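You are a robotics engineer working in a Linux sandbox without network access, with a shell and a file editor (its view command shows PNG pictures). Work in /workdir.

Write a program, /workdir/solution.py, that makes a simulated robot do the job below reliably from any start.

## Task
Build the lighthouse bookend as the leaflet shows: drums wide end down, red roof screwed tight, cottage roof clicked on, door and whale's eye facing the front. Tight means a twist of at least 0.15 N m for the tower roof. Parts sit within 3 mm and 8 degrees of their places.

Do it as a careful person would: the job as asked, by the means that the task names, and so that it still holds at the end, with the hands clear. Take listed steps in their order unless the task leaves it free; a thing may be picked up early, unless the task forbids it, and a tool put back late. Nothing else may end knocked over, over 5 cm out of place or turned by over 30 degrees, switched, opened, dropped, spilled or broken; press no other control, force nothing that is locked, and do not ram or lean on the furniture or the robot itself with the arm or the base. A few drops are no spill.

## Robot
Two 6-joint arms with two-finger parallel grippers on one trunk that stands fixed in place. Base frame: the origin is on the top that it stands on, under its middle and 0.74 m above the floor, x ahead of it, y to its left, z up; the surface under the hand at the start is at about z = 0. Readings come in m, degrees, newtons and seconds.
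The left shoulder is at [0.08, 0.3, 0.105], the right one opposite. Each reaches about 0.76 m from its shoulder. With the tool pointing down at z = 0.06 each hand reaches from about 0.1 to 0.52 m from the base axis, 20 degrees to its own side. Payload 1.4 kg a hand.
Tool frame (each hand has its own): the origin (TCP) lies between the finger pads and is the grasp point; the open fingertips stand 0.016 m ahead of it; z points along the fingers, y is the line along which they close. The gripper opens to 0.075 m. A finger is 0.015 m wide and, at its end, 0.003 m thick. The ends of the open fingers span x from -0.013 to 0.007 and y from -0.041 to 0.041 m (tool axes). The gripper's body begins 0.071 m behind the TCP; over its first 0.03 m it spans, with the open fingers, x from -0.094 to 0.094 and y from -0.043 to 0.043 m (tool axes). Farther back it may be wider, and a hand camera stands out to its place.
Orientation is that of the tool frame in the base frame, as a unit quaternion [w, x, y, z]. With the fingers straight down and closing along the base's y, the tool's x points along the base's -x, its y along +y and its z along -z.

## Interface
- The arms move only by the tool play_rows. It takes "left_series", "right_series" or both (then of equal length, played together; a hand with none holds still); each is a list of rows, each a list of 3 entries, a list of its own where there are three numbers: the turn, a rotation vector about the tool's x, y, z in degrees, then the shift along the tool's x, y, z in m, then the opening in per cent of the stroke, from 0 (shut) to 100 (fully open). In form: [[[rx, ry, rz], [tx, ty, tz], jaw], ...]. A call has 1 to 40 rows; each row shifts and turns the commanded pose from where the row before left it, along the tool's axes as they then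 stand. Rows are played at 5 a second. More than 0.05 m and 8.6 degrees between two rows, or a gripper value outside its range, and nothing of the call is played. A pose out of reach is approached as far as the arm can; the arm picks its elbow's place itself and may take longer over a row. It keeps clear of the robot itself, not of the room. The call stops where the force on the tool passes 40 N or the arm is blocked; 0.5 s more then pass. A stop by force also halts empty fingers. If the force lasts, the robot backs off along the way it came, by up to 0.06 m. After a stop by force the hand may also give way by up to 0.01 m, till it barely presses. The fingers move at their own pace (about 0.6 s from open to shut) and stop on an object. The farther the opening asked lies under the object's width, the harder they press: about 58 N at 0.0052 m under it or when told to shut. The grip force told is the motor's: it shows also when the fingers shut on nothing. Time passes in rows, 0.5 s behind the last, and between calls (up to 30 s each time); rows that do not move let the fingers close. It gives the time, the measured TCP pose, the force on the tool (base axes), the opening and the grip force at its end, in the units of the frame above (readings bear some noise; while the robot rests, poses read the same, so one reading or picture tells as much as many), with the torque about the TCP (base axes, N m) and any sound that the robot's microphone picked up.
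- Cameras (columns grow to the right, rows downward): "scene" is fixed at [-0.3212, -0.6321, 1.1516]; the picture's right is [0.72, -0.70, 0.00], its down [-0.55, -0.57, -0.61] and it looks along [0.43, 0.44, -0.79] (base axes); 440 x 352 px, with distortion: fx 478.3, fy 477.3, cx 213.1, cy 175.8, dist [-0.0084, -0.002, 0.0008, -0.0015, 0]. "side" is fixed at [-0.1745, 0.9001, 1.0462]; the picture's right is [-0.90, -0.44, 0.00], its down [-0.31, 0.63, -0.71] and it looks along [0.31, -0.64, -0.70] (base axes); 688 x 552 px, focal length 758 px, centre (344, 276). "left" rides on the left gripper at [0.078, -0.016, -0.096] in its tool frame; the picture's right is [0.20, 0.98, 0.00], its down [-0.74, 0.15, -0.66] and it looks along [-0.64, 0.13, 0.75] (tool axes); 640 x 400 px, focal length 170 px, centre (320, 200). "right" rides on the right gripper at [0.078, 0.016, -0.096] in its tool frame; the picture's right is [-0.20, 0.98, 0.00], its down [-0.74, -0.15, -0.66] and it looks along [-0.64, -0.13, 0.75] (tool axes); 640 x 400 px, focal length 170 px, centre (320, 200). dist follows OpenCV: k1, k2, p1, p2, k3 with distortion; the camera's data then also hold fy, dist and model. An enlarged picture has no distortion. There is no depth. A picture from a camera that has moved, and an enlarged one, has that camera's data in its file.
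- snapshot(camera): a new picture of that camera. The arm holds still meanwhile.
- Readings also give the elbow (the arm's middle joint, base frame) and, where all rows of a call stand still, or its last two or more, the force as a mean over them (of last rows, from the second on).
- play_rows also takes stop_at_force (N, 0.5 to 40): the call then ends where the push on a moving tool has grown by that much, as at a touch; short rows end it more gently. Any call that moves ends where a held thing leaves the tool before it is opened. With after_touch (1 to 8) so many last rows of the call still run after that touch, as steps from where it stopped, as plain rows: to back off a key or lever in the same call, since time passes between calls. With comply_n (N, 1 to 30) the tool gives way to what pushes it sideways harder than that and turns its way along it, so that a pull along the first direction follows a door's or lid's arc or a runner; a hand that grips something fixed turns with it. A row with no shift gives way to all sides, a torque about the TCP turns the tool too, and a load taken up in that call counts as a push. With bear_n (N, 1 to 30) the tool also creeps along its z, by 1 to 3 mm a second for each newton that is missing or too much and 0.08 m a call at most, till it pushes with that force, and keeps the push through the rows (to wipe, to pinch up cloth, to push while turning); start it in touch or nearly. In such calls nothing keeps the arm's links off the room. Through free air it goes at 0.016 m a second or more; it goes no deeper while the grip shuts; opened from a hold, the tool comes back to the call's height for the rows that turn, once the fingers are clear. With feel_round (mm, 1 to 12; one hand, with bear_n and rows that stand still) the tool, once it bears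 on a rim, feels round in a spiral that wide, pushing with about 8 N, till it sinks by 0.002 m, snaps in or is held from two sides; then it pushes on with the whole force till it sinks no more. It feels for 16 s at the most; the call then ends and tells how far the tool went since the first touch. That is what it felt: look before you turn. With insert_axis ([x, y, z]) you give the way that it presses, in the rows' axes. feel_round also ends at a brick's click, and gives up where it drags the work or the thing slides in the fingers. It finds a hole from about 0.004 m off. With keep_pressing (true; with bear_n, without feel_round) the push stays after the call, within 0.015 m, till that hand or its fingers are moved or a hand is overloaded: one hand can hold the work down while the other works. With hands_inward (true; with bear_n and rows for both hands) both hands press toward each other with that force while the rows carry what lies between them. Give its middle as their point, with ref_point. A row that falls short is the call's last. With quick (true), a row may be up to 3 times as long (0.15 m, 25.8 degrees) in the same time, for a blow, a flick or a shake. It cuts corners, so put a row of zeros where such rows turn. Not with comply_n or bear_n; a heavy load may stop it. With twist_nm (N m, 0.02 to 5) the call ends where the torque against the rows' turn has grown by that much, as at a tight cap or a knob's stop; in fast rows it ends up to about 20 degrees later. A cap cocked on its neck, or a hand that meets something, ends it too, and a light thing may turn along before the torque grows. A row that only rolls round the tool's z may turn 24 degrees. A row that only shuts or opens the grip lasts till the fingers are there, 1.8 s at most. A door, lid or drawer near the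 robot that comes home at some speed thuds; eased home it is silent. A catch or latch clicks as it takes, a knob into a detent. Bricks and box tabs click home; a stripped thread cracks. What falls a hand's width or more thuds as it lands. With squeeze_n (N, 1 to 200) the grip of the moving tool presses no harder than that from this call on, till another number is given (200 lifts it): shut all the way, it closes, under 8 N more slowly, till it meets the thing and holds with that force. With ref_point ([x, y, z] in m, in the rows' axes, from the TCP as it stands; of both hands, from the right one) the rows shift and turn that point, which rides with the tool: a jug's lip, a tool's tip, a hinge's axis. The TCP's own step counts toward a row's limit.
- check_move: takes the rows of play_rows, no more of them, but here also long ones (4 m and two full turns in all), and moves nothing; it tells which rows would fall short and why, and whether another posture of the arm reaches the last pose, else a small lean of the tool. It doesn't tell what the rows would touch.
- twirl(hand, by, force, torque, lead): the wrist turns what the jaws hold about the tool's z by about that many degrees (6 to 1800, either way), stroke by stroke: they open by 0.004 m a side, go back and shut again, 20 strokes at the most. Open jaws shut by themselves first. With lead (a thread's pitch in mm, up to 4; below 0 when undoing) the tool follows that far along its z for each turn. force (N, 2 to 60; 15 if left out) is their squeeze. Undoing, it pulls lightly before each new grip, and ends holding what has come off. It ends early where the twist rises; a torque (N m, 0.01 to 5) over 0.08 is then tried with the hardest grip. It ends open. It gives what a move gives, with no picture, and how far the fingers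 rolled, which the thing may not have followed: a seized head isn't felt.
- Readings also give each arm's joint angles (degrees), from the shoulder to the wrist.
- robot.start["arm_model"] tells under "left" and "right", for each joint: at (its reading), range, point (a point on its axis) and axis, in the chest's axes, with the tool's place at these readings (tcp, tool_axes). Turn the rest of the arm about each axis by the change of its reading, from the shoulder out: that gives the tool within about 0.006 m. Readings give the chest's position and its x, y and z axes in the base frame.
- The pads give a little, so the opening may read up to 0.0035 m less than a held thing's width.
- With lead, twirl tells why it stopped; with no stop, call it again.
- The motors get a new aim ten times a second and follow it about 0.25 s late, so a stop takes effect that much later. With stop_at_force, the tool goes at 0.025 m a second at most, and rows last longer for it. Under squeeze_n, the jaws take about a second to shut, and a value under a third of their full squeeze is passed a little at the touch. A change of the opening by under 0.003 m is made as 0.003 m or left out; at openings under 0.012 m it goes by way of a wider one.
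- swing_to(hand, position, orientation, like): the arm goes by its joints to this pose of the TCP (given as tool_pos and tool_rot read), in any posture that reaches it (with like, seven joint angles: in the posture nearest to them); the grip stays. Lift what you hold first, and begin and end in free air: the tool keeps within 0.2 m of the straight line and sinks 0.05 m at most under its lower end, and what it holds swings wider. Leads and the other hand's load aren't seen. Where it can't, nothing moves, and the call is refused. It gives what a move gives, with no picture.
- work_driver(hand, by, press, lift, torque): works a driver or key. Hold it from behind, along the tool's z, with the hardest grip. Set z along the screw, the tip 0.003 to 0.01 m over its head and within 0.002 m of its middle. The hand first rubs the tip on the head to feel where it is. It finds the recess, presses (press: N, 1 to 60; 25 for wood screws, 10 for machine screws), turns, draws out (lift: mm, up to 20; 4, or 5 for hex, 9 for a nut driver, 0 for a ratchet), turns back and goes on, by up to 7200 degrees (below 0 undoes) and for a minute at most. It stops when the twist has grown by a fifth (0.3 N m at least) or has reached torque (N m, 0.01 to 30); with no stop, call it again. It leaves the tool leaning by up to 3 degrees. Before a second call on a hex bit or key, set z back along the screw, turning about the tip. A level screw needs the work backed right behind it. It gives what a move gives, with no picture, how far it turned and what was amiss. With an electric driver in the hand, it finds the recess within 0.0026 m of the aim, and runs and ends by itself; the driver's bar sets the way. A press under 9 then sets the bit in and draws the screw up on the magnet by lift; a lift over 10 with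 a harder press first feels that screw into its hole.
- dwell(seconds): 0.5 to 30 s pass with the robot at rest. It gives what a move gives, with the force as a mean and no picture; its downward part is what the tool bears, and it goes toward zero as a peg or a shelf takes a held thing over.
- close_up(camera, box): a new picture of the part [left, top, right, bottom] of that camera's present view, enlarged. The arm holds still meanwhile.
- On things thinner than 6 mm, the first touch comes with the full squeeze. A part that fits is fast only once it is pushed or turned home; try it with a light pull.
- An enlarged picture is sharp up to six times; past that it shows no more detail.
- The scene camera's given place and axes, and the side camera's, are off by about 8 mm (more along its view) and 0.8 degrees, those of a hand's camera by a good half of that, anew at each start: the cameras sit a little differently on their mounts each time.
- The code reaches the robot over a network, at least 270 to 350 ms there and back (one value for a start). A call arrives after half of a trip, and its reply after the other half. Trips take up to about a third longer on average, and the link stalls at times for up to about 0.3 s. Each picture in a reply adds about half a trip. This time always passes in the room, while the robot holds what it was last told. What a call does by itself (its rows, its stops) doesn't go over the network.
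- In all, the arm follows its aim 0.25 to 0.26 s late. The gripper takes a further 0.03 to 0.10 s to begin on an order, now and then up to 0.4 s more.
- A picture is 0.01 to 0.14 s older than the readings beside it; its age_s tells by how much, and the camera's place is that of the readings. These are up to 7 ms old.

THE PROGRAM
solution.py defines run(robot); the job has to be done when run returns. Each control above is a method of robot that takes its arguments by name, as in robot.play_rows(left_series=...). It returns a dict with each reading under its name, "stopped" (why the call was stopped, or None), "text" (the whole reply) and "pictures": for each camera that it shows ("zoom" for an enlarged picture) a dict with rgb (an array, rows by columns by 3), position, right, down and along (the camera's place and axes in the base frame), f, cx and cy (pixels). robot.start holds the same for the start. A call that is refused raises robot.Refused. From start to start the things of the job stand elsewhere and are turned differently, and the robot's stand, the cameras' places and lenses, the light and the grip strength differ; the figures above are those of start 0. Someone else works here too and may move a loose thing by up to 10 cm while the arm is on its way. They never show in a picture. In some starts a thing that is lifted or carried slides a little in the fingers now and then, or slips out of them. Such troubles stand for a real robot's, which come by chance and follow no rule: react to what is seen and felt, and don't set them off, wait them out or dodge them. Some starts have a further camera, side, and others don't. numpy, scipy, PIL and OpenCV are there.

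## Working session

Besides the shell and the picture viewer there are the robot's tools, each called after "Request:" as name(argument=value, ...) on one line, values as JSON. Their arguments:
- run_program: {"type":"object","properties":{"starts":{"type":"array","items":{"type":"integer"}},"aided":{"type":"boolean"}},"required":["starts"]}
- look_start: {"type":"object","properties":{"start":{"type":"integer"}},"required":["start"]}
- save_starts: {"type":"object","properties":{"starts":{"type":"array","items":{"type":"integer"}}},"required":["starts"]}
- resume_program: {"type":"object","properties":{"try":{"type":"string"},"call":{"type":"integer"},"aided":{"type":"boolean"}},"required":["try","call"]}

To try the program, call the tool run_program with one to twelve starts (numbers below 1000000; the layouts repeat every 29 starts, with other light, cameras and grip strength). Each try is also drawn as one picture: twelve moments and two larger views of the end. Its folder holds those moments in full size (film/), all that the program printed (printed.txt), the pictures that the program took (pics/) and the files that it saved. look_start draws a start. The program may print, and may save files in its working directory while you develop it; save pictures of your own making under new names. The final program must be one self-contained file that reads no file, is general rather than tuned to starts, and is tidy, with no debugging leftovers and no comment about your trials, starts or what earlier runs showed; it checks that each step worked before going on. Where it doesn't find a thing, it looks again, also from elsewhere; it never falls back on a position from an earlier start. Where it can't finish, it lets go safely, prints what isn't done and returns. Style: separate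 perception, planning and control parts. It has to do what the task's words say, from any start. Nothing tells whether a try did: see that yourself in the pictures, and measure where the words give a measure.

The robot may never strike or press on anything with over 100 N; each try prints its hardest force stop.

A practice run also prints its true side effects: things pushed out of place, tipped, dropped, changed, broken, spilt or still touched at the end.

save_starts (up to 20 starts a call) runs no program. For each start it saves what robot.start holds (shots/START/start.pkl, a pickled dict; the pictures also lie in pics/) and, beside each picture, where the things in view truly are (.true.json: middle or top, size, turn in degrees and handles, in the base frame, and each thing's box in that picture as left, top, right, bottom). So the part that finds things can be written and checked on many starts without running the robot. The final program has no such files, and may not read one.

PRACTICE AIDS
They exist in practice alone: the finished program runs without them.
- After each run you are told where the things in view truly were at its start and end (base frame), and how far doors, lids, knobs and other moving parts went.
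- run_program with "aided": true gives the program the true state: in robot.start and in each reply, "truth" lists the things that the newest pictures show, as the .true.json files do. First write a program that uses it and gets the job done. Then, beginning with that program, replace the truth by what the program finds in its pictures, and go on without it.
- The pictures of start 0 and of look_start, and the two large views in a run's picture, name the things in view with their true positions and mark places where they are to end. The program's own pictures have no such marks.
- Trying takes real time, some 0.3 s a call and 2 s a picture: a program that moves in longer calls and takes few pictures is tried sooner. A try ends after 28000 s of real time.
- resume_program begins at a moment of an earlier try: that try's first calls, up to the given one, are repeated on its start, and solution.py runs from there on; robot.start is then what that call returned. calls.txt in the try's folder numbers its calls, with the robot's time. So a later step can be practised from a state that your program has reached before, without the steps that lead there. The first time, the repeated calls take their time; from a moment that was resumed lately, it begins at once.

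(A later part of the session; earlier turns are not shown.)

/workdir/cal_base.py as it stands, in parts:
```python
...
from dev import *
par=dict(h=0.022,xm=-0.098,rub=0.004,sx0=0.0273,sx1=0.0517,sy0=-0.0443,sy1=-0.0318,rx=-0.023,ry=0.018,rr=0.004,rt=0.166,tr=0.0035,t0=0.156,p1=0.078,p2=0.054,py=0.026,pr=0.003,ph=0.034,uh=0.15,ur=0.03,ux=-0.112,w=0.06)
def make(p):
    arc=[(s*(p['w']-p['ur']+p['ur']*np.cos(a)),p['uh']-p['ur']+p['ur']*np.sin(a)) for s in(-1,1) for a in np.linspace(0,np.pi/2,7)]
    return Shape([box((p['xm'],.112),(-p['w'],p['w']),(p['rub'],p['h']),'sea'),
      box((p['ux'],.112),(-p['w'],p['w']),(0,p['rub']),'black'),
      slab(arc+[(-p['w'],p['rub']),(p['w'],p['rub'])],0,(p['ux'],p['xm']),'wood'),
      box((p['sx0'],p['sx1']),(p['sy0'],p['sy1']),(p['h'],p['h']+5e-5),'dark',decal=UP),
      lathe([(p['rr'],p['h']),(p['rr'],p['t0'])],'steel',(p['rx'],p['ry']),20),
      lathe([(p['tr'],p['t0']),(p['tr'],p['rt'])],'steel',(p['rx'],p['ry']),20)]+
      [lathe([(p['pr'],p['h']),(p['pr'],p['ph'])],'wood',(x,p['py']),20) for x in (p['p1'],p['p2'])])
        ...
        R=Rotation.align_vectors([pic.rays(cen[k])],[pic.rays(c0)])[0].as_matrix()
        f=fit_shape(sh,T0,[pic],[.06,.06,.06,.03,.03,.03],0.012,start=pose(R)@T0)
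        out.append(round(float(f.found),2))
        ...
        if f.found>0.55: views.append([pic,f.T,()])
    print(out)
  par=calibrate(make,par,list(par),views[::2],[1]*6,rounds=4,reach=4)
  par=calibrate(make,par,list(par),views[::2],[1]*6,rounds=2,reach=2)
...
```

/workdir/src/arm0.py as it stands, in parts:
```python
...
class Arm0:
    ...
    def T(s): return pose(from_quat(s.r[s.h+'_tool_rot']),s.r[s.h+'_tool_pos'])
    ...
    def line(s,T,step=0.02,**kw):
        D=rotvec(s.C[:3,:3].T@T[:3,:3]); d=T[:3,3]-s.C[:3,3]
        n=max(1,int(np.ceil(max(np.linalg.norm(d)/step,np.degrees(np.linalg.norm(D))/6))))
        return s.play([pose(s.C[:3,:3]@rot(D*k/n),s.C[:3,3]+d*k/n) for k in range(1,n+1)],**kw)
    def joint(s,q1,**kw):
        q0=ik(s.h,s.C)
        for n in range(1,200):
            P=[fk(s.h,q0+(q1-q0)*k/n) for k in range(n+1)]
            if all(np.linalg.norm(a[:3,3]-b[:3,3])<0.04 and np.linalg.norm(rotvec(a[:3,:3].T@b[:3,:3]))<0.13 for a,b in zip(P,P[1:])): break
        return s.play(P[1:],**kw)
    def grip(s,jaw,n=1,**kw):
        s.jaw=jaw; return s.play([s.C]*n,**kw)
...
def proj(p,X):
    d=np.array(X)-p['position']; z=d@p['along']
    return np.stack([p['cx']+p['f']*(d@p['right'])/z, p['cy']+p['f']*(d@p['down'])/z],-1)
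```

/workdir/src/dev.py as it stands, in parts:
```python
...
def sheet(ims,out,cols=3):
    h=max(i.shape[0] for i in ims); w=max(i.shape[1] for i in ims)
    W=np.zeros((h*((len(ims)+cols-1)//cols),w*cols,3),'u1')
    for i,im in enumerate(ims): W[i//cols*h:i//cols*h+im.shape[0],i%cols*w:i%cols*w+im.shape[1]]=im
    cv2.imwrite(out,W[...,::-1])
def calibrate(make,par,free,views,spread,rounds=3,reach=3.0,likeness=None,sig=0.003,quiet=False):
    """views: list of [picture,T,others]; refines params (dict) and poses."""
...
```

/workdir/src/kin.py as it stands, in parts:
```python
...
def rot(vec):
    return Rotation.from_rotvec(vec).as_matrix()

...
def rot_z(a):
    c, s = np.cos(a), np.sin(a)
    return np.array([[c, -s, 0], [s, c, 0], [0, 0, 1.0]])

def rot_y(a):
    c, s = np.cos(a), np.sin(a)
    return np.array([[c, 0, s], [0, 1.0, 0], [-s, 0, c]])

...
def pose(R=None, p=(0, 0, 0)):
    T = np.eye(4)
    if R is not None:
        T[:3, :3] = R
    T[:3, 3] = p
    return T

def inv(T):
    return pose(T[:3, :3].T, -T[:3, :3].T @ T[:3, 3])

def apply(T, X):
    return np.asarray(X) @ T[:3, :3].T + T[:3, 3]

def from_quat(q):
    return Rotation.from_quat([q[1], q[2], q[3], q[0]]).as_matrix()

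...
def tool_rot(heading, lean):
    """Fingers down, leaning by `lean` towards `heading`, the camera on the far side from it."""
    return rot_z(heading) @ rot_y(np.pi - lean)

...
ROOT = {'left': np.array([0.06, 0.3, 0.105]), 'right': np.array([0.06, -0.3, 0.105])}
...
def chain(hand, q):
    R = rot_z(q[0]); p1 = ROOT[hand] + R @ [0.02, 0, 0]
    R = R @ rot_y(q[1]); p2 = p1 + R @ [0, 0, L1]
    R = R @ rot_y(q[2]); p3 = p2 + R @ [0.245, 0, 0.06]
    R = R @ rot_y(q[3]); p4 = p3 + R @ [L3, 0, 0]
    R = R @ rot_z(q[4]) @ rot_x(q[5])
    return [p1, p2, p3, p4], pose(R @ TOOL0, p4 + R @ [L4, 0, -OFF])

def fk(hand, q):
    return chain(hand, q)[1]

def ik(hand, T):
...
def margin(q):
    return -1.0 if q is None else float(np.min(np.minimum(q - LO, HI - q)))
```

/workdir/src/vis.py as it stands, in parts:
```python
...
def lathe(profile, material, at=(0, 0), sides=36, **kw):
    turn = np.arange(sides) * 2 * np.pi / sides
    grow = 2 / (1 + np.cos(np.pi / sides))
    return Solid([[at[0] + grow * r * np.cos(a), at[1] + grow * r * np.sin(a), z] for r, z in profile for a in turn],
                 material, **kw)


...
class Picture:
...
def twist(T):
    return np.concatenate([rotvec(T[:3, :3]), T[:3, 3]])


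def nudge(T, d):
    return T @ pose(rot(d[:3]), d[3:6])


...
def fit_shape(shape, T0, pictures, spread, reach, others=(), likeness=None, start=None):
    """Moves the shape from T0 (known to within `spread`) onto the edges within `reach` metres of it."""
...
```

View /workdir/tmp/a.png

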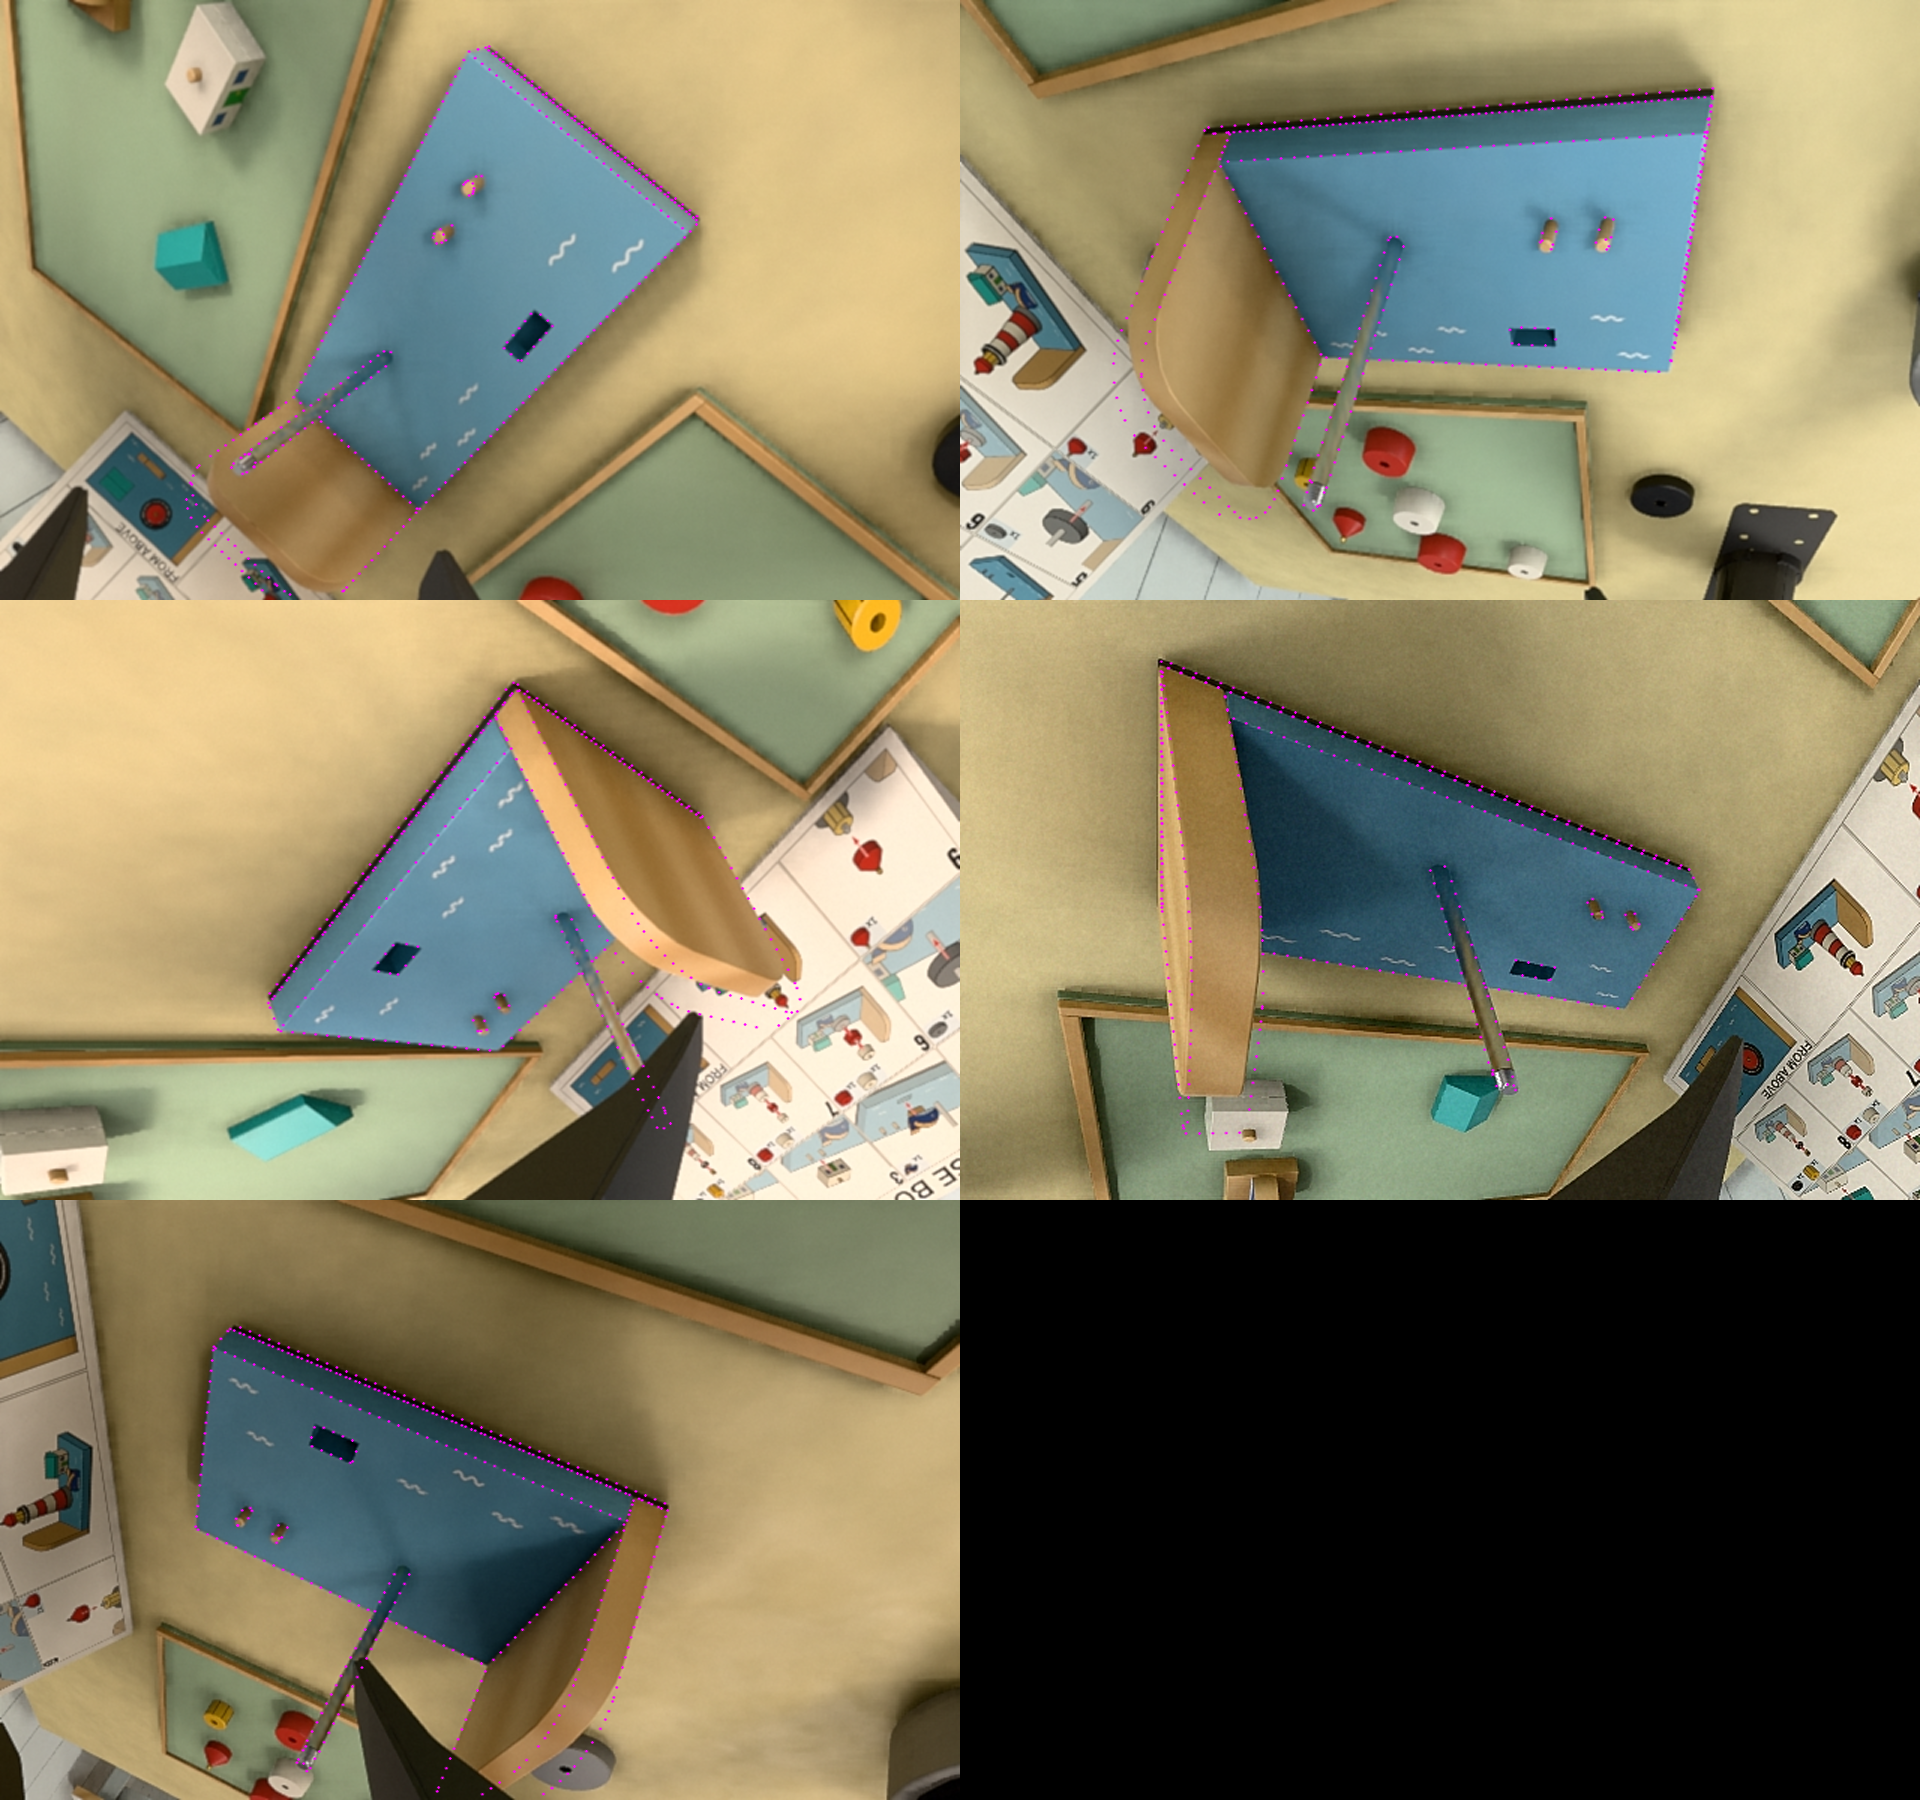

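```bash
cd /workdir; python3 - <<'EOF'
import re
s=open('cal_base.py').read()
s=s.replace("uh=0.15,","uh=0.136,").replace("lathe([(p['tr'],p['t0']),(p['tr'],p['rt'])]","lathe([(p['tr'],p['t0']),(p['tr'],p['rt']-0.0015),(p['tr']-0.0015,p['rt'])]")
s=s.replace("list(par),views","[k for k in par if k not in('ux','w')],views")
s=s.replace("f=fit_shape(sh,T0,[pic],[.06,.06,.06,.03,.03,.03],0.012,start=pose(R)@T0)","f=max((fit_shape(sh,T0,[pic],[.06,.06,.06,.03,.03,.03],rc,start=pose(R)@T0) for rc in (0.008,0.014,0.025)),key=lambda f:f.found)")
s=s.replace("    print(out)\n","    print(out); pickle.dump([(L['h'],L['r'],Picture(L['zoom']).given,L['fit']) for L in log]+[B],open(f'tmp/fits{s}.pkl','wb'))\n")
s=s.replace("reach=4)","reach=5,quiet=True)")
open('cal_base.py','w').write(s)
EOF
python3 cal_base.py
cat > cal_arm.py <<'EOF'
import sys; sys.path.insert(0,'src')
from dev import *
from arm0 import mount
from scipy.optimize import least_squares
def grav(h,q):
    (p1,p2,p3,p4),T=chain(h,q)
    m=[((p1+p2)/2,1.2),((p2+p3)/2,0.9),(p3,0.4),(p4,0.4),(apply(T,[-0.04,0,-0.1]),0.7)]
    R=rot_z(q[0]); ay=R[:,1]; Rp=R@rot_y(q[1]+q[2]+q[3])
    ax=[(p1,ay,0),(p2,ay,1),(p3,ay,3),(p4,Rp[:,2],4),(p4,T[:3,2],4)]
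    return np.array([0]+[sum(np.cross(c-p,[0,0,-9.81*w])@a for c,w in m[k:]) for p,a,k in ax])
for s in (4,13,23):
    D=pickle.load(open(f'tmp/fits{s}.pkl','rb')); B=D.pop()
    for h in ('left','right'):
        V=[(ik(h,pose(from_quat(r[h+'_tool_rot']),r[h+'_tool_pos'])),G,f) for hh,r,G,f in D if hh==h and f.found>0.72]
        M=np.mean([inv(fk(h,q))@G for q,G,f in V],0); M[:3,:3]=Rotation.from_matrix(M[:3,:3]).as_matrix()
        if s==4: print(h,'mount',np.round(M[:3],4).tolist())
        for mode in ('none','off','off+sag'):
            def res(x,raw=False):
                o=[]
                for q,G,f in V:
                    qq=q+(mode!='none')*x[:6]+(mode=='off+sag')*grav(h,q)*np.r_[0,x[15:20]]
                    C=nudge(fk(h,qq)@M,x[6:12]*(mode!='none')); Bx=nudge(B,[0,0,x[12],x[13],x[14],0])
                    e=twist(inv(C)@Bx@inv(f.T)); o.append(e)
                o=np.array(o)
                if raw: return o
                return np.r_[(o/[.003,.003,.003,.001,.001,.001]).ravel(),x/np.r_[[.05]*6,[.008]*3,[.004]*3,.005,.0004,.0004,[.01]*5]]
            x=least_squares(res,np.zeros(20)).x; e=res(x,True)
            print(s,h,len(V),mode,'rms deg',np.degrees(e[:,:3].std(0)),'mm',e[:,3:].std(0)*1000,'| off',np.degrees(x[:6]),'mnt',np.degrees(x[6:9]),x[9:12]*1000,'sag',np.degrees(x[15:]))
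EOF
python3 cal_arm.py
```

```text
[0.93, 0.86, 0.89, 0.83, 0.78, 0.86, 0.87, 0.83, 0.87, 0.84, 0.91, 0.8, 0.86, 0.89, 0.78, 0.88, 0.86, 0.74, 0.87, 0.82, 0.73, 0.89, 0.91, 0.86]
[0.88, 0.78, 0.85, 0.84, 0.81, 0.81, 0.76, 0.84, 0.91, 0.89, 0.88, 0.8, 0.85, 0.89, 0.92, 0.94, 0.96, 0.9, 0.67, 0.93, 0.67, 0.96, 0.87, 0.89]
[0.34, 0.85, 0.88, 0.92, 0.76, 0.92, 0.81, 0.81, 0.93, 0.89, 0.8, 0.83, 0.87, 0.92, 0.87, 0.76, 0.81, 0.86, 0.88, 0.87, 0.79, 0.82, 0.88, 0.69]
rms 0.53 {'h': 21.63, 'xm': -96.91, 'rub': 4.05, 'sx0': 27.63, 'sx1': 51.83, 'sy0': -44.05, 'sy1': -31.95, 'rx': -22.41, 'ry': 18.06, 'rr': 3.82, 'rt': 164.73, 'tr': 3.78, 't0': 155.12, 'p1': 77.91, 'p2': 53.85, 'py': 26.15, 'pr': 2.83, 'ph': 33.34, 'uh': 132.72, 'ur': 32.22}
sd {'h': 0.05, 'xm': 0.03, 'rub': 0.04, 'sx0': 0.11, 'sx1': 0.11, 'sy0': 0.08, 'sy1': 0.08, 'rx': 0.04, 'ry': 0.07, 'rr': 0.03, 'rt': 0.15, 'tr': 0.05, 't0': 0.26, 'p1': 0.08, 'p2': 0.08, 'py': 0.07, 'pr': 0.04, 'ph': 0.14, 'uh': 0.15, 'ur': 0.26}
rms 0.33 {'h': 21.6, 'xm': -96.81, 'rub': 4.04, 'sx0': 27.67, 'sx1': 51.84, 'sy0': -44.03, 'sy1': -31.96, 'rx': -22.33, 'ry': 18.08, 'rr': 3.82, 'rt': 164.57, 'tr': 3.77, 't0': 154.77, 'p1': 77.97, 'p2': 53.87, 'py': 26.15, 'pr': 2.82, 'ph': 33.23, 'uh': 132.33, 'ur': 32.42}
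rms 0.31 {'h': 21.57, 'xm': -96.73, 'rub': 4.03, 'sx0': 27.69, 'sx1': 51.86, 'sy0': -44.02, 'sy1': -31.95, 'rx': -22.27, 'ry': 18.05, 'rr': 3.83, 'rt': 164.52, 'tr': 3.74, 't0': 154.54, 'p1': 77.96, 'p2': 53.91, 'py': 26.16, 'pr': 2.83, 'ph': 33.15, 'uh': 132.0, 'ur': 32.74}
sd {'h': 0.05, 'xm': 0.04, 'rub': 0.05, 'sx0': 0.13, 'sx1': 0.12, 'sy0': 0.09, 'sy1': 0.09, 'rx': 0.05, 'ry': 0.08, 'rr': 0.03, 'rt': 0.19, 'tr': 0.06, 't0': 0.38, 'p1': 0.09, 'p2': 0.1, 'py': 0.08, 'pr': 0.05, 'ph': 0.15, 'uh': 0.2, 'ur': 0.36}
left mount [[0.2026, -0.7384, -0.6432, 0.0782], [0.9793, 0.153, 0.1328, -0.0156], [0.0004, -0.6568, 0.7541, -0.0953]]
4 left 12 none rms deg [1.54 0.56 0.49] mm [1.95 3.86 3.75] | off [0. 0. 0. 0. 0. 0.] mnt [0. 0. 0.] [0. 0. 0.] sag [0. 0. 0. 0. 0.]
4 left 12 off rms deg [0.39 0.22 0.28] mm [1.91 1.52 1.95] | off [-0.79  0.81 -1.27  0.93  1.63  1.95] mnt [0.32 0.1  0.18] [-1.16 -2.74  8.12] sag [0. 0. 0. 0. 0.]
4 left 12 off+sag rms deg [0.35 0.23 0.25] mm [1.68 1.03 2.16] | off [-0.89  0.35 -3.12  0.78  1.71  1.78] mnt [0.36 0.06 0.13] [-0.7  -3.07  8.53] sag [ 0.1   0.38  0.44  0.44 -0.35]
right mount [[-0.203, -0.7387, -0.6427, 0.0782], [0.9792, -0.153, -0.1335, 0.0166], [0.0003, -0.6564, 0.7544, -0.0957]]
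4 right 12 none rms deg [1.   0.41 0.41] mm [5.14 4.03 1.82] | off [0. 0. 0. 0. 0. 0.] mnt [0. 0. 0.] [0. 0. 0.] sag [0. 0. 0. 0. 0.]
4 right 12 off rms deg [0.33 0.21 0.17] mm [1.36 2.1  1.55] | off [ 1.21  1.06 -1.72  0.78 -2.52  1.77] mnt [ 0.02 -0.05 -0.29] [ 7.85 -3.46 -3.62] sag [0. 0. 0. 0. 0.]
4 right 12 off+sag rms deg [0.31 0.18 0.15] mm [1.36 2.02 1.52] | off [ 1.34  0.91 -3.8   1.14 -2.66  1.97] mnt [ 0.13 -0.01 -0.25] [ 7.94 -3.48 -3.26] sag [ 0.04  0.43 -0.4   0.53 -0.22]
13 left 12 none rms deg [1.41 0.98 0.83] mm [3.69 5.61 3.23] | off [0. 0. 0. 0. 0. 0.] mnt [0. 0. 0.] [0. 0. 0.] sag [0. 0. 0. 0. 0.]
13 left 12 off rms deg [0.44 0.38 0.34] mm [1.95 4.3  2.02] | off [-1.12  0.76  0.63 -1.4   1.11  3.05] mnt [-0.2  -0.46 -0.29] [-0.31  3.99 -3.8 ] sag [0. 0. 0. 0. 0.]
13 left 12 off+sag rms deg [0.43 0.22 0.25] mm [1.64 3.66 1.86] | off [-0.91 -0.14 -3.18 -0.29  0.92  3.24] mnt [-0.36 -0.33 -0.13] [-1.21  3.05 -3.03] sag [ 0.3   0.74 -1.07 -0.69 -0.06]
13 right 10 none rms deg [1.02 2.47 2.57] mm [6.82 6.12 5.11] | off [0. 0. 0. 0. 0. 0.] mnt [0. 0. 0.] [0. 0. 0.] sag [0. 0. 0. 0. 0.]
13 right 10 off rms deg [0.15 0.21 0.24] mm [1.4  1.59 1.26] | off [-1.77  0.83  0.17  4.29 -0.1   4.18] mnt [ 0.37 -0.31 -0.  ] [-3.63 -3.97  0.53] sag [0. 0. 0. 0. 0.]
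13 right 10 off+sag rms deg [0.16 0.21 0.23] mm [1.39 1.6  1.27] | off [-1.77  0.82  0.42  4.19 -0.1   4.18] mnt [ 0.38 -0.31  0.  ] [-3.63 -3.94  0.49] sag [ 0.   -0.05  0.13 -0.27  0.1 ]
23 left 11 none rms deg [1.22 0.59 0.25] mm [1.89 4.54 2.22] | off [0. 0. 0. 0. 0. 0.] mnt [0. 0. 0.] [0. 0. 0.] sag [0. 0. 0. 0. 0.]
23 left 11 off rms deg [0.34 0.25 0.21] mm [1.66 2.46 1.63] | off [-1.07 -0.18  0.52 -0.71  1.9   0.28] mnt [-0.44 -0.38 -0.31] [-0.29  2.07 -5.89] sag [0. 0. 0. 0. 0.]
23 left 11 off+sag rms deg [0.32 0.26 0.2 ] mm [1.67 2.42 1.69] | off [-1.04 -0.38 -0.14 -0.69  1.84  0.35] mnt [-0.42 -0.39 -0.31] [-0.19  1.89 -5.77] sag [0.05 0.13 0.05 0.23 0.08]
23 right 11 none rms deg [1.03 1.89 1.29] mm [4.09 3.27 4.52] | off [0. 0. 0. 0. 0. 0.] mnt [0. 0. 0.] [0. 0. 0.] sag [0. 0. 0. 0. 0.]
23 right 11 off rms deg [0.34 0.36 0.14] mm [1.81 2.54 1.1 ] | off [-0.98 -0.    0.09  2.93  0.01 -0.12] mnt [0.24 0.31 0.16] [ 3.   -3.15  8.34] sag [0. 0. 0. 0. 0.]
23 right 11 off+sag rms deg [0.29 0.32 0.14] mm [1.84 2.48 1.27] | off [-1.    0.13  0.26  2.44  0.02 -0.15] mnt [0.3  0.31 0.16] [ 3.04 -3.44  8.44] sag [-0.05 -0.06  0.81  0.6  -0.13]
```

```bash
cd /workdir; cat > cal_arm2.py <<'EOF'
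import sys; sys.path.insert(0,'src')
from dev import *
from scipy.optimize import least_squares
exec(open('cal_arm.py').read().split('for s in (4')[0].split('import least_squares')[1])
data=[]
for s in (4,13,23):
    D=pickle.load(open(f'tmp/fits{s}.pkl','rb')); B=D.pop()
    for h in ('left','right'):
        V=[(ik(h,pose(from_quat(r[h+'_tool_rot']),r[h+'_tool_pos'])),G,f) for hh,r,G,f in D if hh==h]
        M=np.mean([inv(fk(h,q))@G for q,G,f in V],0); M[:3,:3]=Rotation.from_matrix(M[:3,:3]).as_matrix()
        if s==4: print(np.array([twist(inv(M)@inv(fk(h,q))@G) for q,G,f in V]).std(0)*[57,57,57,1e3,1e3,1e3])
        prev=np.radians([60 if h=='left' else -60,-20,0,70,0,0]); W=[]
        for q,G,f in V:
            q=ik(h,G@inv(M))
            if f.found>0.72: W.append((q,np.tanh((q-prev)/0.02),grav(h,q),f))
            prev=q
        data.append((s,h,B,M,W))
for mode in ('off','play','play+sag','play+sag+gsign'):
    for s,h,B,M,W in data:
        def res(x,raw=False):
            o=[]
            for q,d,g,f in W:
                qq=q+x[:6]+('play' in mode)*d*x[15:21]+('sag' in mode)*g*x[21:27]+('gsign' in mode)*np.tanh(g/0.03)*x[27:33]
                C=nudge(fk(h,qq)@M,x[6:12]); Bx=nudge(B,[0,0,x[12],x[13],x[14],0])
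                o.append(twist(inv(C)@Bx@inv(f.T)))
            o=np.array(o)
            if raw: return o
            return np.r_[(o/[.003,.003,.003,.001,.001,.001]).ravel(),x/np.r_[[.05]*6,[.008]*3,[.004]*3,.005,.0004,.0004,[.01]*18]]
        x=least_squares(res,np.zeros(33)).x; e=res(x,True)
        print(mode,s,h[0],np.degrees(e[:,:3].std(0)),e[:,3:].std(0)*1000,'play',np.degrees(x[15:21]),*(('sag',np.degrees(x[22:27])) if 'sag' in mode else ()),*(('gs',np.degrees(x[31:33])) if 'gsi' in mode else ()))
EOF
python3 cal_arm2.py
```

```text
[0.05 0.05 0.03 0.1  0.16 0.14]
[0.05 0.04 0.05 0.17 0.15 0.12]
off 4 l [0.39 0.23 0.28] [1.94 1.55 1.96] play [0. 0. 0. 0. 0. 0.]
off 4 r [0.32 0.19 0.15] [1.31 2.13 1.59] play [0. 0. 0. 0. 0. 0.]
off 13 l [0.42 0.38 0.34] [1.97 4.21 2.  ] play [0. 0. 0. 0. 0. 0.]
off 13 r [0.18 0.22 0.26] [1.39 1.66 1.26] play [0. 0. 0. 0. 0. 0.]
off 23 l [0.35 0.25 0.19] [1.7  2.39 1.56] play [0. 0. 0. 0. 0. 0.]
off 23 r [0.34 0.36 0.13] [1.74 2.51 1.17] play [0. 0. 0. 0. 0. 0.]
play 4 l [0.36 0.2  0.22] [1.76 1.   2.15] play [-0.18  0.21  0.06 -0.12 -0.16  0.11]
play 4 r [0.29 0.11 0.12] [1.17 1.81 1.76] play [ 0.08  0.25  0.2  -0.03  0.08  0.04]
play 13 l [0.26 0.29 0.39] [2.21 3.85 1.56] play [-0.01  0.49  0.21  0.24  0.13 -0.09]
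play 13 r [0.2  0.19 0.29] [1.27 1.31 1.08] play [-0.16 -0.04  0.07  0.06 -0.02  0.  ]
play 23 l [0.33 0.23 0.18] [1.73 2.35 1.48] play [-0.16  0.02 -0.12 -0.16 -0.12 -0.08]
play 23 r [0.37 0.33 0.12] [1.62 2.19 1.03] play [-0.17  0.06  0.12 -0.04 -0.18  0.01]
play+sag 4 l [0.34 0.19 0.24] [1.73 0.84 2.13] play [-0.18  0.03  0.05 -0.08 -0.15  0.1 ] sag [ 0.1   0.26  0.23  0.28 -0.31]
play+sag 4 r [0.28 0.1  0.12] [1.14 1.75 1.77] play [ 0.1   0.23  0.17 -0.02  0.12  0.03] sag [-0.01  0.28 -0.02  0.57 -0.05]
play+sag 13 l [0.36 0.22 0.31] [1.7  3.16 1.59] play [ 0.03  0.23  0.01  0.35  0.09 -0.01] sag [ 0.25  1.39 -0.01 -0.31 -0.12]
play+sag 13 r [0.18 0.19 0.27] [1.27 1.35 1.14] play [-0.16 -0.09  0.07  0.11 -0.05  0.01] sag [ 0.06 -0.05  0.41 -0.18  0.11]
play+sag 23 l [0.32 0.23 0.18] [1.73 2.34 1.5 ] play [-0.16 -0.02 -0.14 -0.14 -0.1  -0.09] sag [ 0.03  0.1   0.06  0.23 -0.05]
play+sag 23 r [0.33 0.26 0.15] [1.67 2.18 1.2 ] play [-0.18  0.16  0.16  0.01 -0.17 -0.  ] sag [-0.08 -0.15  0.87  0.07 -0.14]
play+sag+gsign 4 l [0.32 0.15 0.16] [1.78 0.84 2.16] play [-0.22  0.02  0.04 -0.07 -0.15 -0.04] sag [ 0.1   0.28  0.32  0.19 -0.02] gs [ 0.05 -0.61]
play+sag+gsign 4 r [0.28 0.08 0.12] [1.11 1.76 1.77] play [ 0.07  0.18  0.09 -0.03  0.11  0.01] sag [-0.04  0.27 -0.01  0.51 -0.  ] gs [ 0.01 -0.19]
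play+sag+gsign 13 l [0.36 0.24 0.29] [1.67 3.13 1.53] play [ 0.04  0.21 -0.01  0.36  0.07 -0.13] sag [ 0.24  1.35  0.08  0.32 -0.01] gs [-0.15 -0.37]
play+sag+gsign 13 r [0.18 0.17 0.26] [1.24 1.33 1.14] play [-0.16 -0.09  0.09  0.13 -0.03  0.08] sag [ 0.06 -0.07  0.46 -0.21  0.01] gs [0.03 0.34]
play+sag+gsign 23 l [0.32 0.22 0.18] [1.73 2.34 1.51] play [-0.19 -0.02 -0.14 -0.14 -0.12 -0.13] sag [ 0.03  0.1   0.03  0.29 -0.01] gs [-0.02 -0.18]
play+sag+gsign 23 r [0.33 0.25 0.14] [1.66 2.18 1.21] play [-0.18  0.15  0.15  0.01 -0.14 -0.06] sag [-0.07 -0.15  0.93 -0.17 -0.01] gs [ 0.08 -0.3 ]
```

```bash
cd /workdir
cat > solution.py <<'EOF'
import sys; sys.path.insert(0,'/workdir/src')
from arm0 import *
import pickle,time
def run(robot):
    TR={t['name']:t for t in robot.start['truth']}
    b=TR['bookend base']; B=pose(rot_z(np.radians(b['yaw'])),b['centre'][:2]+[0])
    A={h:Arm0(robot,h) for h in('left','right')}
    log=[]
    park=lambda h:np.radians([60 if h=='left' else -60,-20,0,70,0,0])
    for h,a in A.items():
        q=a.q(); a.line(pose(tool_rot(q[0],np.radians(30)),a.C[:3,3]+rot_z(q[0])@[-0.03,0,0.12]))
        a.joint(park(h))
        for jaw in (100,60,30):
            a.grip(jaw)
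            log.append(dict(name='fingers',h=h,r=a.r,zoom=robot.close_up(camera=h,box=[213,150,427,283])['pictures']['zoom'],wide=robot.snapshot(camera=h)['pictures'][h]))
        a.grip(100)
    hp=lambda T:apply(inv(B),apply(T,np.array([[0,0,0.016],[.09,0,-.1],[-.09,.06,-.06],[-.09,-.06,-.06],[0,.06,-.06],[0,-.06,-.06],[-.04,0,-.1],[0,.04,0],[0,-.04,0]])))
    def clear(T):
        P=hp(T)
        return not ((P[:,0]>-0.15)&(P[:,0]<0.02)&(np.abs(P[:,1])<0.1)&(P[:,2]<0.195)).any() and T[0,3]<0.47
    targets=[(n,np.array(t['centre'])) for n,t in TR.items() if not any(k in n for k in('tray','leaflet','base'))]
    targets+=[('slot',apply(B,[0.04,-0.038,0.022])),('pegs',apply(B,[0.066,0.026,0.028])),('tip',apply(B,[-0.022,0.018,0.16]))]
    for h,a in A.items():
        for n,X in targets:
            if (X[1]>0.03)!=(h=='left'): continue
            az=np.arctan2(*(X-ROOT[h])[1::-1])
            many=n in('toy whale','toy cottage','cottage roof','slot','pegs','tip')
            for dh,lean in ([(-100,20),(-50,35),(0,42),(50,35),(100,20),(0,15)] if many else [(0,42),(20,20)]):
                for extra in (0,10,20,30):
                    R=rot(rot_z(az)[:,1]*-np.radians(extra))@tool_rot(az+np.radians(dh),np.radians(lean))
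                    T=pose(R,X+[0,0,0.055]); U=pose(tool_rot(az,np.radians(30)),[X[0],X[1],0.23])
                    V=pose(R,X+[0,0,0.055+0.04])
                    if margin(ik(h,T))>0.06 and margin(ik(h,U))>0 and clear(T): break
                else: continue
                if np.linalg.norm(a.C[:2,3]-X[:2])>0.01:
                    if a.C[2,3]<0.2: a.line(lastU)
                    a.joint(ik(h,U))
                elif X[2]<0.1 and np.linalg.norm(X[:2]-apply(B,[-0.05,0,0])[:2])<0.22: a.line(U)
                lastU=U
                a.joint(ik(h,T)); a.line(T)
                w=robot.snapshot(camera=h)['pictures'][h]; u,v=proj(w,X); k=4
                z=robot.close_up(camera=h,box=[int(u-320/k),int(max(0,v-200/k)),int(u+320/k),int(v+200/k)])['pictures']['zoom']
                log.append(dict(name=n,h=h,r=a.r,wide=w,zoom=z))
        a.line(lastU); a.joint(park(h))
    pickle.dump((TR,log),open('views.pkl','wb'))
    print(len(log))
EOF
```

```text
(no output)
```

Request:
run_program(starts=[9,23], aided=true)

```text
start 9: the program ran to its end; ended at 298 s after 218 calls; force stops 0; side effects: none; picture: runs/009_start9/film.png
truly, at the start (base frame, m): bookend base middle [0.25, -0.012, 0.083], turned 168.0 degrees; rock disc middle [0.138, 0.15, 0.007], turned 105.0 degrees; large red drum middle [0.361, 0.35, 0.018], turned -157.0 degrees; large white drum middle [0.35, 0.262, 0.018], turned -87.0 degrees; small red drum middle [0.355, 0.177, 0.016], turned -87.0 degrees; small white drum middle [0.255, 0.341, 0.016], turned -87.0 degrees; gallery disc middle [0.456, 0.011, 0.006], turned 57.0 degrees; lantern drum middle [0.442, 0.224, 0.016], turned -87.0 degrees; toy cottage middle [0.259, -0.225, 0.023], turned -126.0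 degrees; toy whale middle [0.292, -0.314, 0.025], turned -36.0 degrees; tower roof middle [0.448, 0.311, 0.022], turned -59.0 degrees; cottage roof middle [0.364, -0.216, 0.017], turned -161.0 degrees; tower tray middle [0.35, 0.262, 0.006], turned -87.0 degrees; island tray middle [0.332, -0.291, 0.01], turned -82.0 degrees; lighthouse bookend leaflet middle [0.624, -0.05, 0.133], turned -90.0 degrees
truly, at the end (base frame, m): bookend base middle [0.25, -0.012, 0.083], turned 168.0 degrees; rock disc middle [0.138, 0.15, 0.007], turned 105.0 degrees; large red drum middle [0.361, 0.35, 0.018], turned -157.0 degrees; large white drum middle [0.35, 0.262, 0.018], turned -87.0 degrees; small red drum middle [0.27, 0.211, 0.016], turned -87.0 degrees; small white drum middle [0.255, 0.341, 0.016], turned -87.0 degrees; gallery disc middle [0.456, 0.011, 0.006], turned 57.0 degrees; lantern drum middle [0.442, 0.224, 0.016], turned -87.0 degrees; toy cottage middle [0.259, -0.225, 0.023], turned -126.0 degrees; toy whale middle [0.292, -0.314, 0.025], turned -36.0 degrees; tower roof middle [0.448, 0.311, 0.022], turned -59.0 degrees; cottage roof middle [0.364, -0.216, 0.017], turned -161.0 degrees; island tray middle [0.332, -0.291, 0.01], turned -82.0 degrees; tower tray middle [0.35, 0.262, 0.006], turned -87.0 degrees
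STOP None [('left hand out of reach, approached as far as the arm can', "row 4 (row 4: the arm would meet the robot's body; short by 0.035 m and 2.0 degrees)")]
STOP None [('left hand out of reach, approached as far as the arm can', "row 1 (row 1: the arm would meet the robot's body; short by 0.02 m and 1.0 degrees)")]
STOP None [('left hand out of reach, approached as far as the arm can', "row 4 (row 4: the arm would meet the robot's body; short by 0.009 m and 1.0 degrees)")]
STOP None [('left hand out of reach, approached as far as the arm can', "row 1 (row 1: the arm would meet the robot's body; short by 0.016 m and 1.0 degrees)")]
STOP None [('right hand out of reach, approached as far as the arm can', "row 5 (row 5: the arm would meet the robot's body; short by 0.023 m and 2.0 degrees)")]
STOP None [('right hand out of reach, approached as far as the arm can', "row 1 (row 1: the arm would meet the robot's body; short by 0.012 m and 1.0 degrees)")]
45

start 23: the program ran to its end; ended at 268 s after 212 calls; force stops 0; side effects: none; picture: runs/009_start23/film.png
truly, at the start (base frame, m): bookend base middle [0.318, 0.007, 0.083], turned -4.0 degrees; rock disc middle [0.135, 0.151, 0.007], turned 65.0 degrees; large red drum middle [0.328, 0.435, 0.018], turned -91.0 degrees; large white drum middle [0.314, 0.36, 0.018], turned -125.0 degrees; small red drum middle [0.325, 0.265, 0.016], turned -91.0 degrees; small white drum middle [0.259, 0.431, 0.016], turned 9.0 degrees; gallery disc middle [0.211, 0.368, 0.012], turned 25.0 degrees; lantern drum middle [0.406, 0.303, 0.016], turned -168.0 degrees; toy cottage middle [0.228, -0.2, 0.023], turned 86.0 degrees; toy whale middle [0.234, -0.309, 0.027], turned -92.0 degrees; tower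 roof middle [0.404, 0.397, 0.022], turned -10.0 degrees; cottage roof middle [0.349, -0.196, 0.017], turned -92.0 degrees; tower tray middle [0.326, 0.35, 0.006], turned -91.0 degrees; island tray middle [0.317, -0.255, 0.01], turned -92.0 degrees; lighthouse bookend leaflet middle [0.608, 0.036, 0.133], turned -90.0 degrees
truly, at the end (base frame, m): bookend base middle [0.318, 0.007, 0.083], turned -4.0 degrees; rock disc middle [0.135, 0.151, 0.007], turned 65.0 degrees; large red drum middle [0.328, 0.435, 0.018], turned -91.0 degrees; large white drum middle [0.314, 0.36, 0.018], turned -125.0 degrees; small red drum middle [0.234, 0.295, 0.016], turned -95.0 degrees; small white drum middle [0.259, 0.431, 0.016], turned 9.0 degrees; gallery disc middle [0.211, 0.368, 0.012], turned 25.0 degrees; lantern drum middle [0.406, 0.303, 0.016], turned -168.0 degrees; toy cottage middle [0.228, -0.2, 0.023], turned 86.0 degrees; toy whale middle [0.234, -0.309, 0.027], turned -92.0 degrees; tower roof middle [0.404, 0.397, 0.022], turned -10.0 degrees; cottage roof middle [0.349, -0.196, 0.017], turned -92.0 degrees; tower tray middle [0.326, 0.35, 0.006], turned -91.0 degrees; island tray middle [0.317, -0.255, 0.01], turned -92.0 degrees
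STOP None [('left hand out of reach, approached as far as the arm can', "row 4 (row 4: the arm would meet the robot's body; short by 0.036 m and 2.0 degrees)")]
STOP None [('left hand out of reach, approached as far as the arm can', "row 1 (row 1: the arm would meet the robot's body; short by 0.019 m and 1.0 degrees)")]
STOP None [('left hand out of reach, approached as far as the arm can', "row 4 (row 4: the arm would meet the robot's body; short by 0.034 m and 2.0 degrees)")]
STOP None [('left hand out of reach, approached as far as the arm can', "row 1 (row 1: the arm would meet the robot's body; short by 0.018 m and 1.0 degrees)")]
STOP None [('right hand out of reach, approached as far as the arm can', "row 4 (row 4: the arm would meet the robot's body; short by 0.011 m and 1.0 degrees)")]
STOP None [('right hand out of reach, approached as far as the arm can', "row 1 (row 1: the arm would meet the robot's body; short by 0.013 m and 1.0 degrees)")]
STOP None [('right hand out of reach, approached as far as the arm can', "row 7 (row 7: the arm would meet the robot's body; short by 0.002 m and 5.0 degrees)")]
STOP None [('right hand out of reach, approached as far as the arm can', "row 1 (row 1: the arm would meet the robot's body; short by 0.002 m and 5.0 degrees)")]
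STOP None [('right hand out of reach, approached as far as the arm can', "row 1 (row 1: the arm would meet the robot's body; short by 0.004 m and 7.0 degrees)")]
STOP None [('right hand out of reach, approached as far as the arm can', "row 1 (row 1: the arm would meet the robot's body; short by 0.001 m and 6.0 degrees)")]
STOP None [('right hand out of reach, approached as far as the arm can', "row 1 (row 1: the arm would meet the robot's body; short by 0.005 m and 7.0 degrees)")]
STOP None [('right hand out of reach, approached as far as the arm can', "row 1 (row 1: the arm would meet the robot's body; short by 0.0 m and 6.0 degrees)")]
STOP None [('right hand out of reach, approached as far as the arm can', "row 1 (row 1: the arm would meet the robot's body; short by 0.002 m and 7.0 degrees)")]
STOP None [('right hand out of reach, approached as far as the arm can', "row 1 (row 1: the arm would meet the robot's body; short by 0.002 m and 5.0 degrees)")]
45
```

```bash
cd /workdir; python3 - <<'EOF'
import sys; sys.path.insert(0,'src')
from dev import *
ims=[]
for s in (9,23):
    TR,log=pickle.load(open(f'runs/009_start{s}/views.pkl','rb'))
    print([(i,L['name']) for i,L in enumerate(log)])
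    for i,L in enumerate(log):
        if L['name']=='toy whale' or (s==9 and L['name'] in('slot','pegs')) :
            im=L['zoom']['rgb'].copy(); cv2.putText(im,f'{s}:{i}',(5,20),0,0.6,(255,0,255),2); ims.append(im[::-1,::-1][::-1,::-1])
sheet(ims[:15],'tmp/a.png',3)
EOF
```

```text
[(0, 'fingers'), (1, 'fingers'), (2, 'fingers'), (3, 'fingers'), (4, 'fingers'), (5, 'fingers'), (6, 'rock disc'), (7, 'rock disc'), (8, 'large red drum'), (9, 'large red drum'), (10, 'large white drum'), (11, 'large white drum'), (12, 'small red drum'), (13, 'small red drum'), (14, 'small white drum'), (15, 'small white drum'), (16, 'lantern drum'), (17, 'lantern drum'), (18, 'tower roof'), (19, 'tower roof'), (20, 'slot'), (21, 'toy cottage'), (22, 'toy cottage'), (23, 'toy cottage'), (24, 'toy cottage'), (25, 'toy cottage'), (26, 'toy cottage'), (27, 'toy whale'), (28, 'toy whale'), (29, 'toy whale'), (30, 'toy whale'), (31, 'toy whale'), (32, 'toy whale'), (33, 'cottage roof'), (34, 'cottage roof'), (35, 'cottage roof'), (36, 'cottage roof'), (37, 'cottage roof'), (38, 'pegs'), (39, 'tip'), (40, 'tip'), (41, 'tip'), (42, 'tip'), (43, 'tip'), (44, 'tip')]
[(0, 'fingers'), (1, 'fingers'), (2, 'fingers'), (3, 'fingers'), (4, 'fingers'), (5, 'fingers'), (6, 'rock disc'), (7, 'rock disc'), (8, 'large red drum'), (9, 'large red drum'), (10, 'large white drum'), (11, 'large white drum'), (12, 'small red drum'), (13, 'small red drum'), (14, 'small white drum'), (15, 'small white drum'), (16, 'gallery disc'), (17, 'gallery disc'), (18, 'lantern drum'), (19, 'lantern drum'), (20, 'tower roof'), (21, 'tower roof'), (22, 'toy cottage'), (23, 'toy cottage'), (24, 'toy cottage'), (25, 'toy cottage'), (26, 'toy cottage'), (27, 'toy cottage'), (28, 'toy whale'), (29, 'toy whale'), (30, 'toy whale'),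 (31, 'toy whale'), (32, 'toy whale'), (33, 'toy whale'), (34, 'cottage roof'), (35, 'cottage roof'), (36, 'cottage roof'), (37, 'cottage roof'), (38, 'cottage roof'), (39, 'tip'), (40, 'tip'), (41, 'tip'), (42, 'tip'), (43, 'tip'), (44, 'tip')]
```

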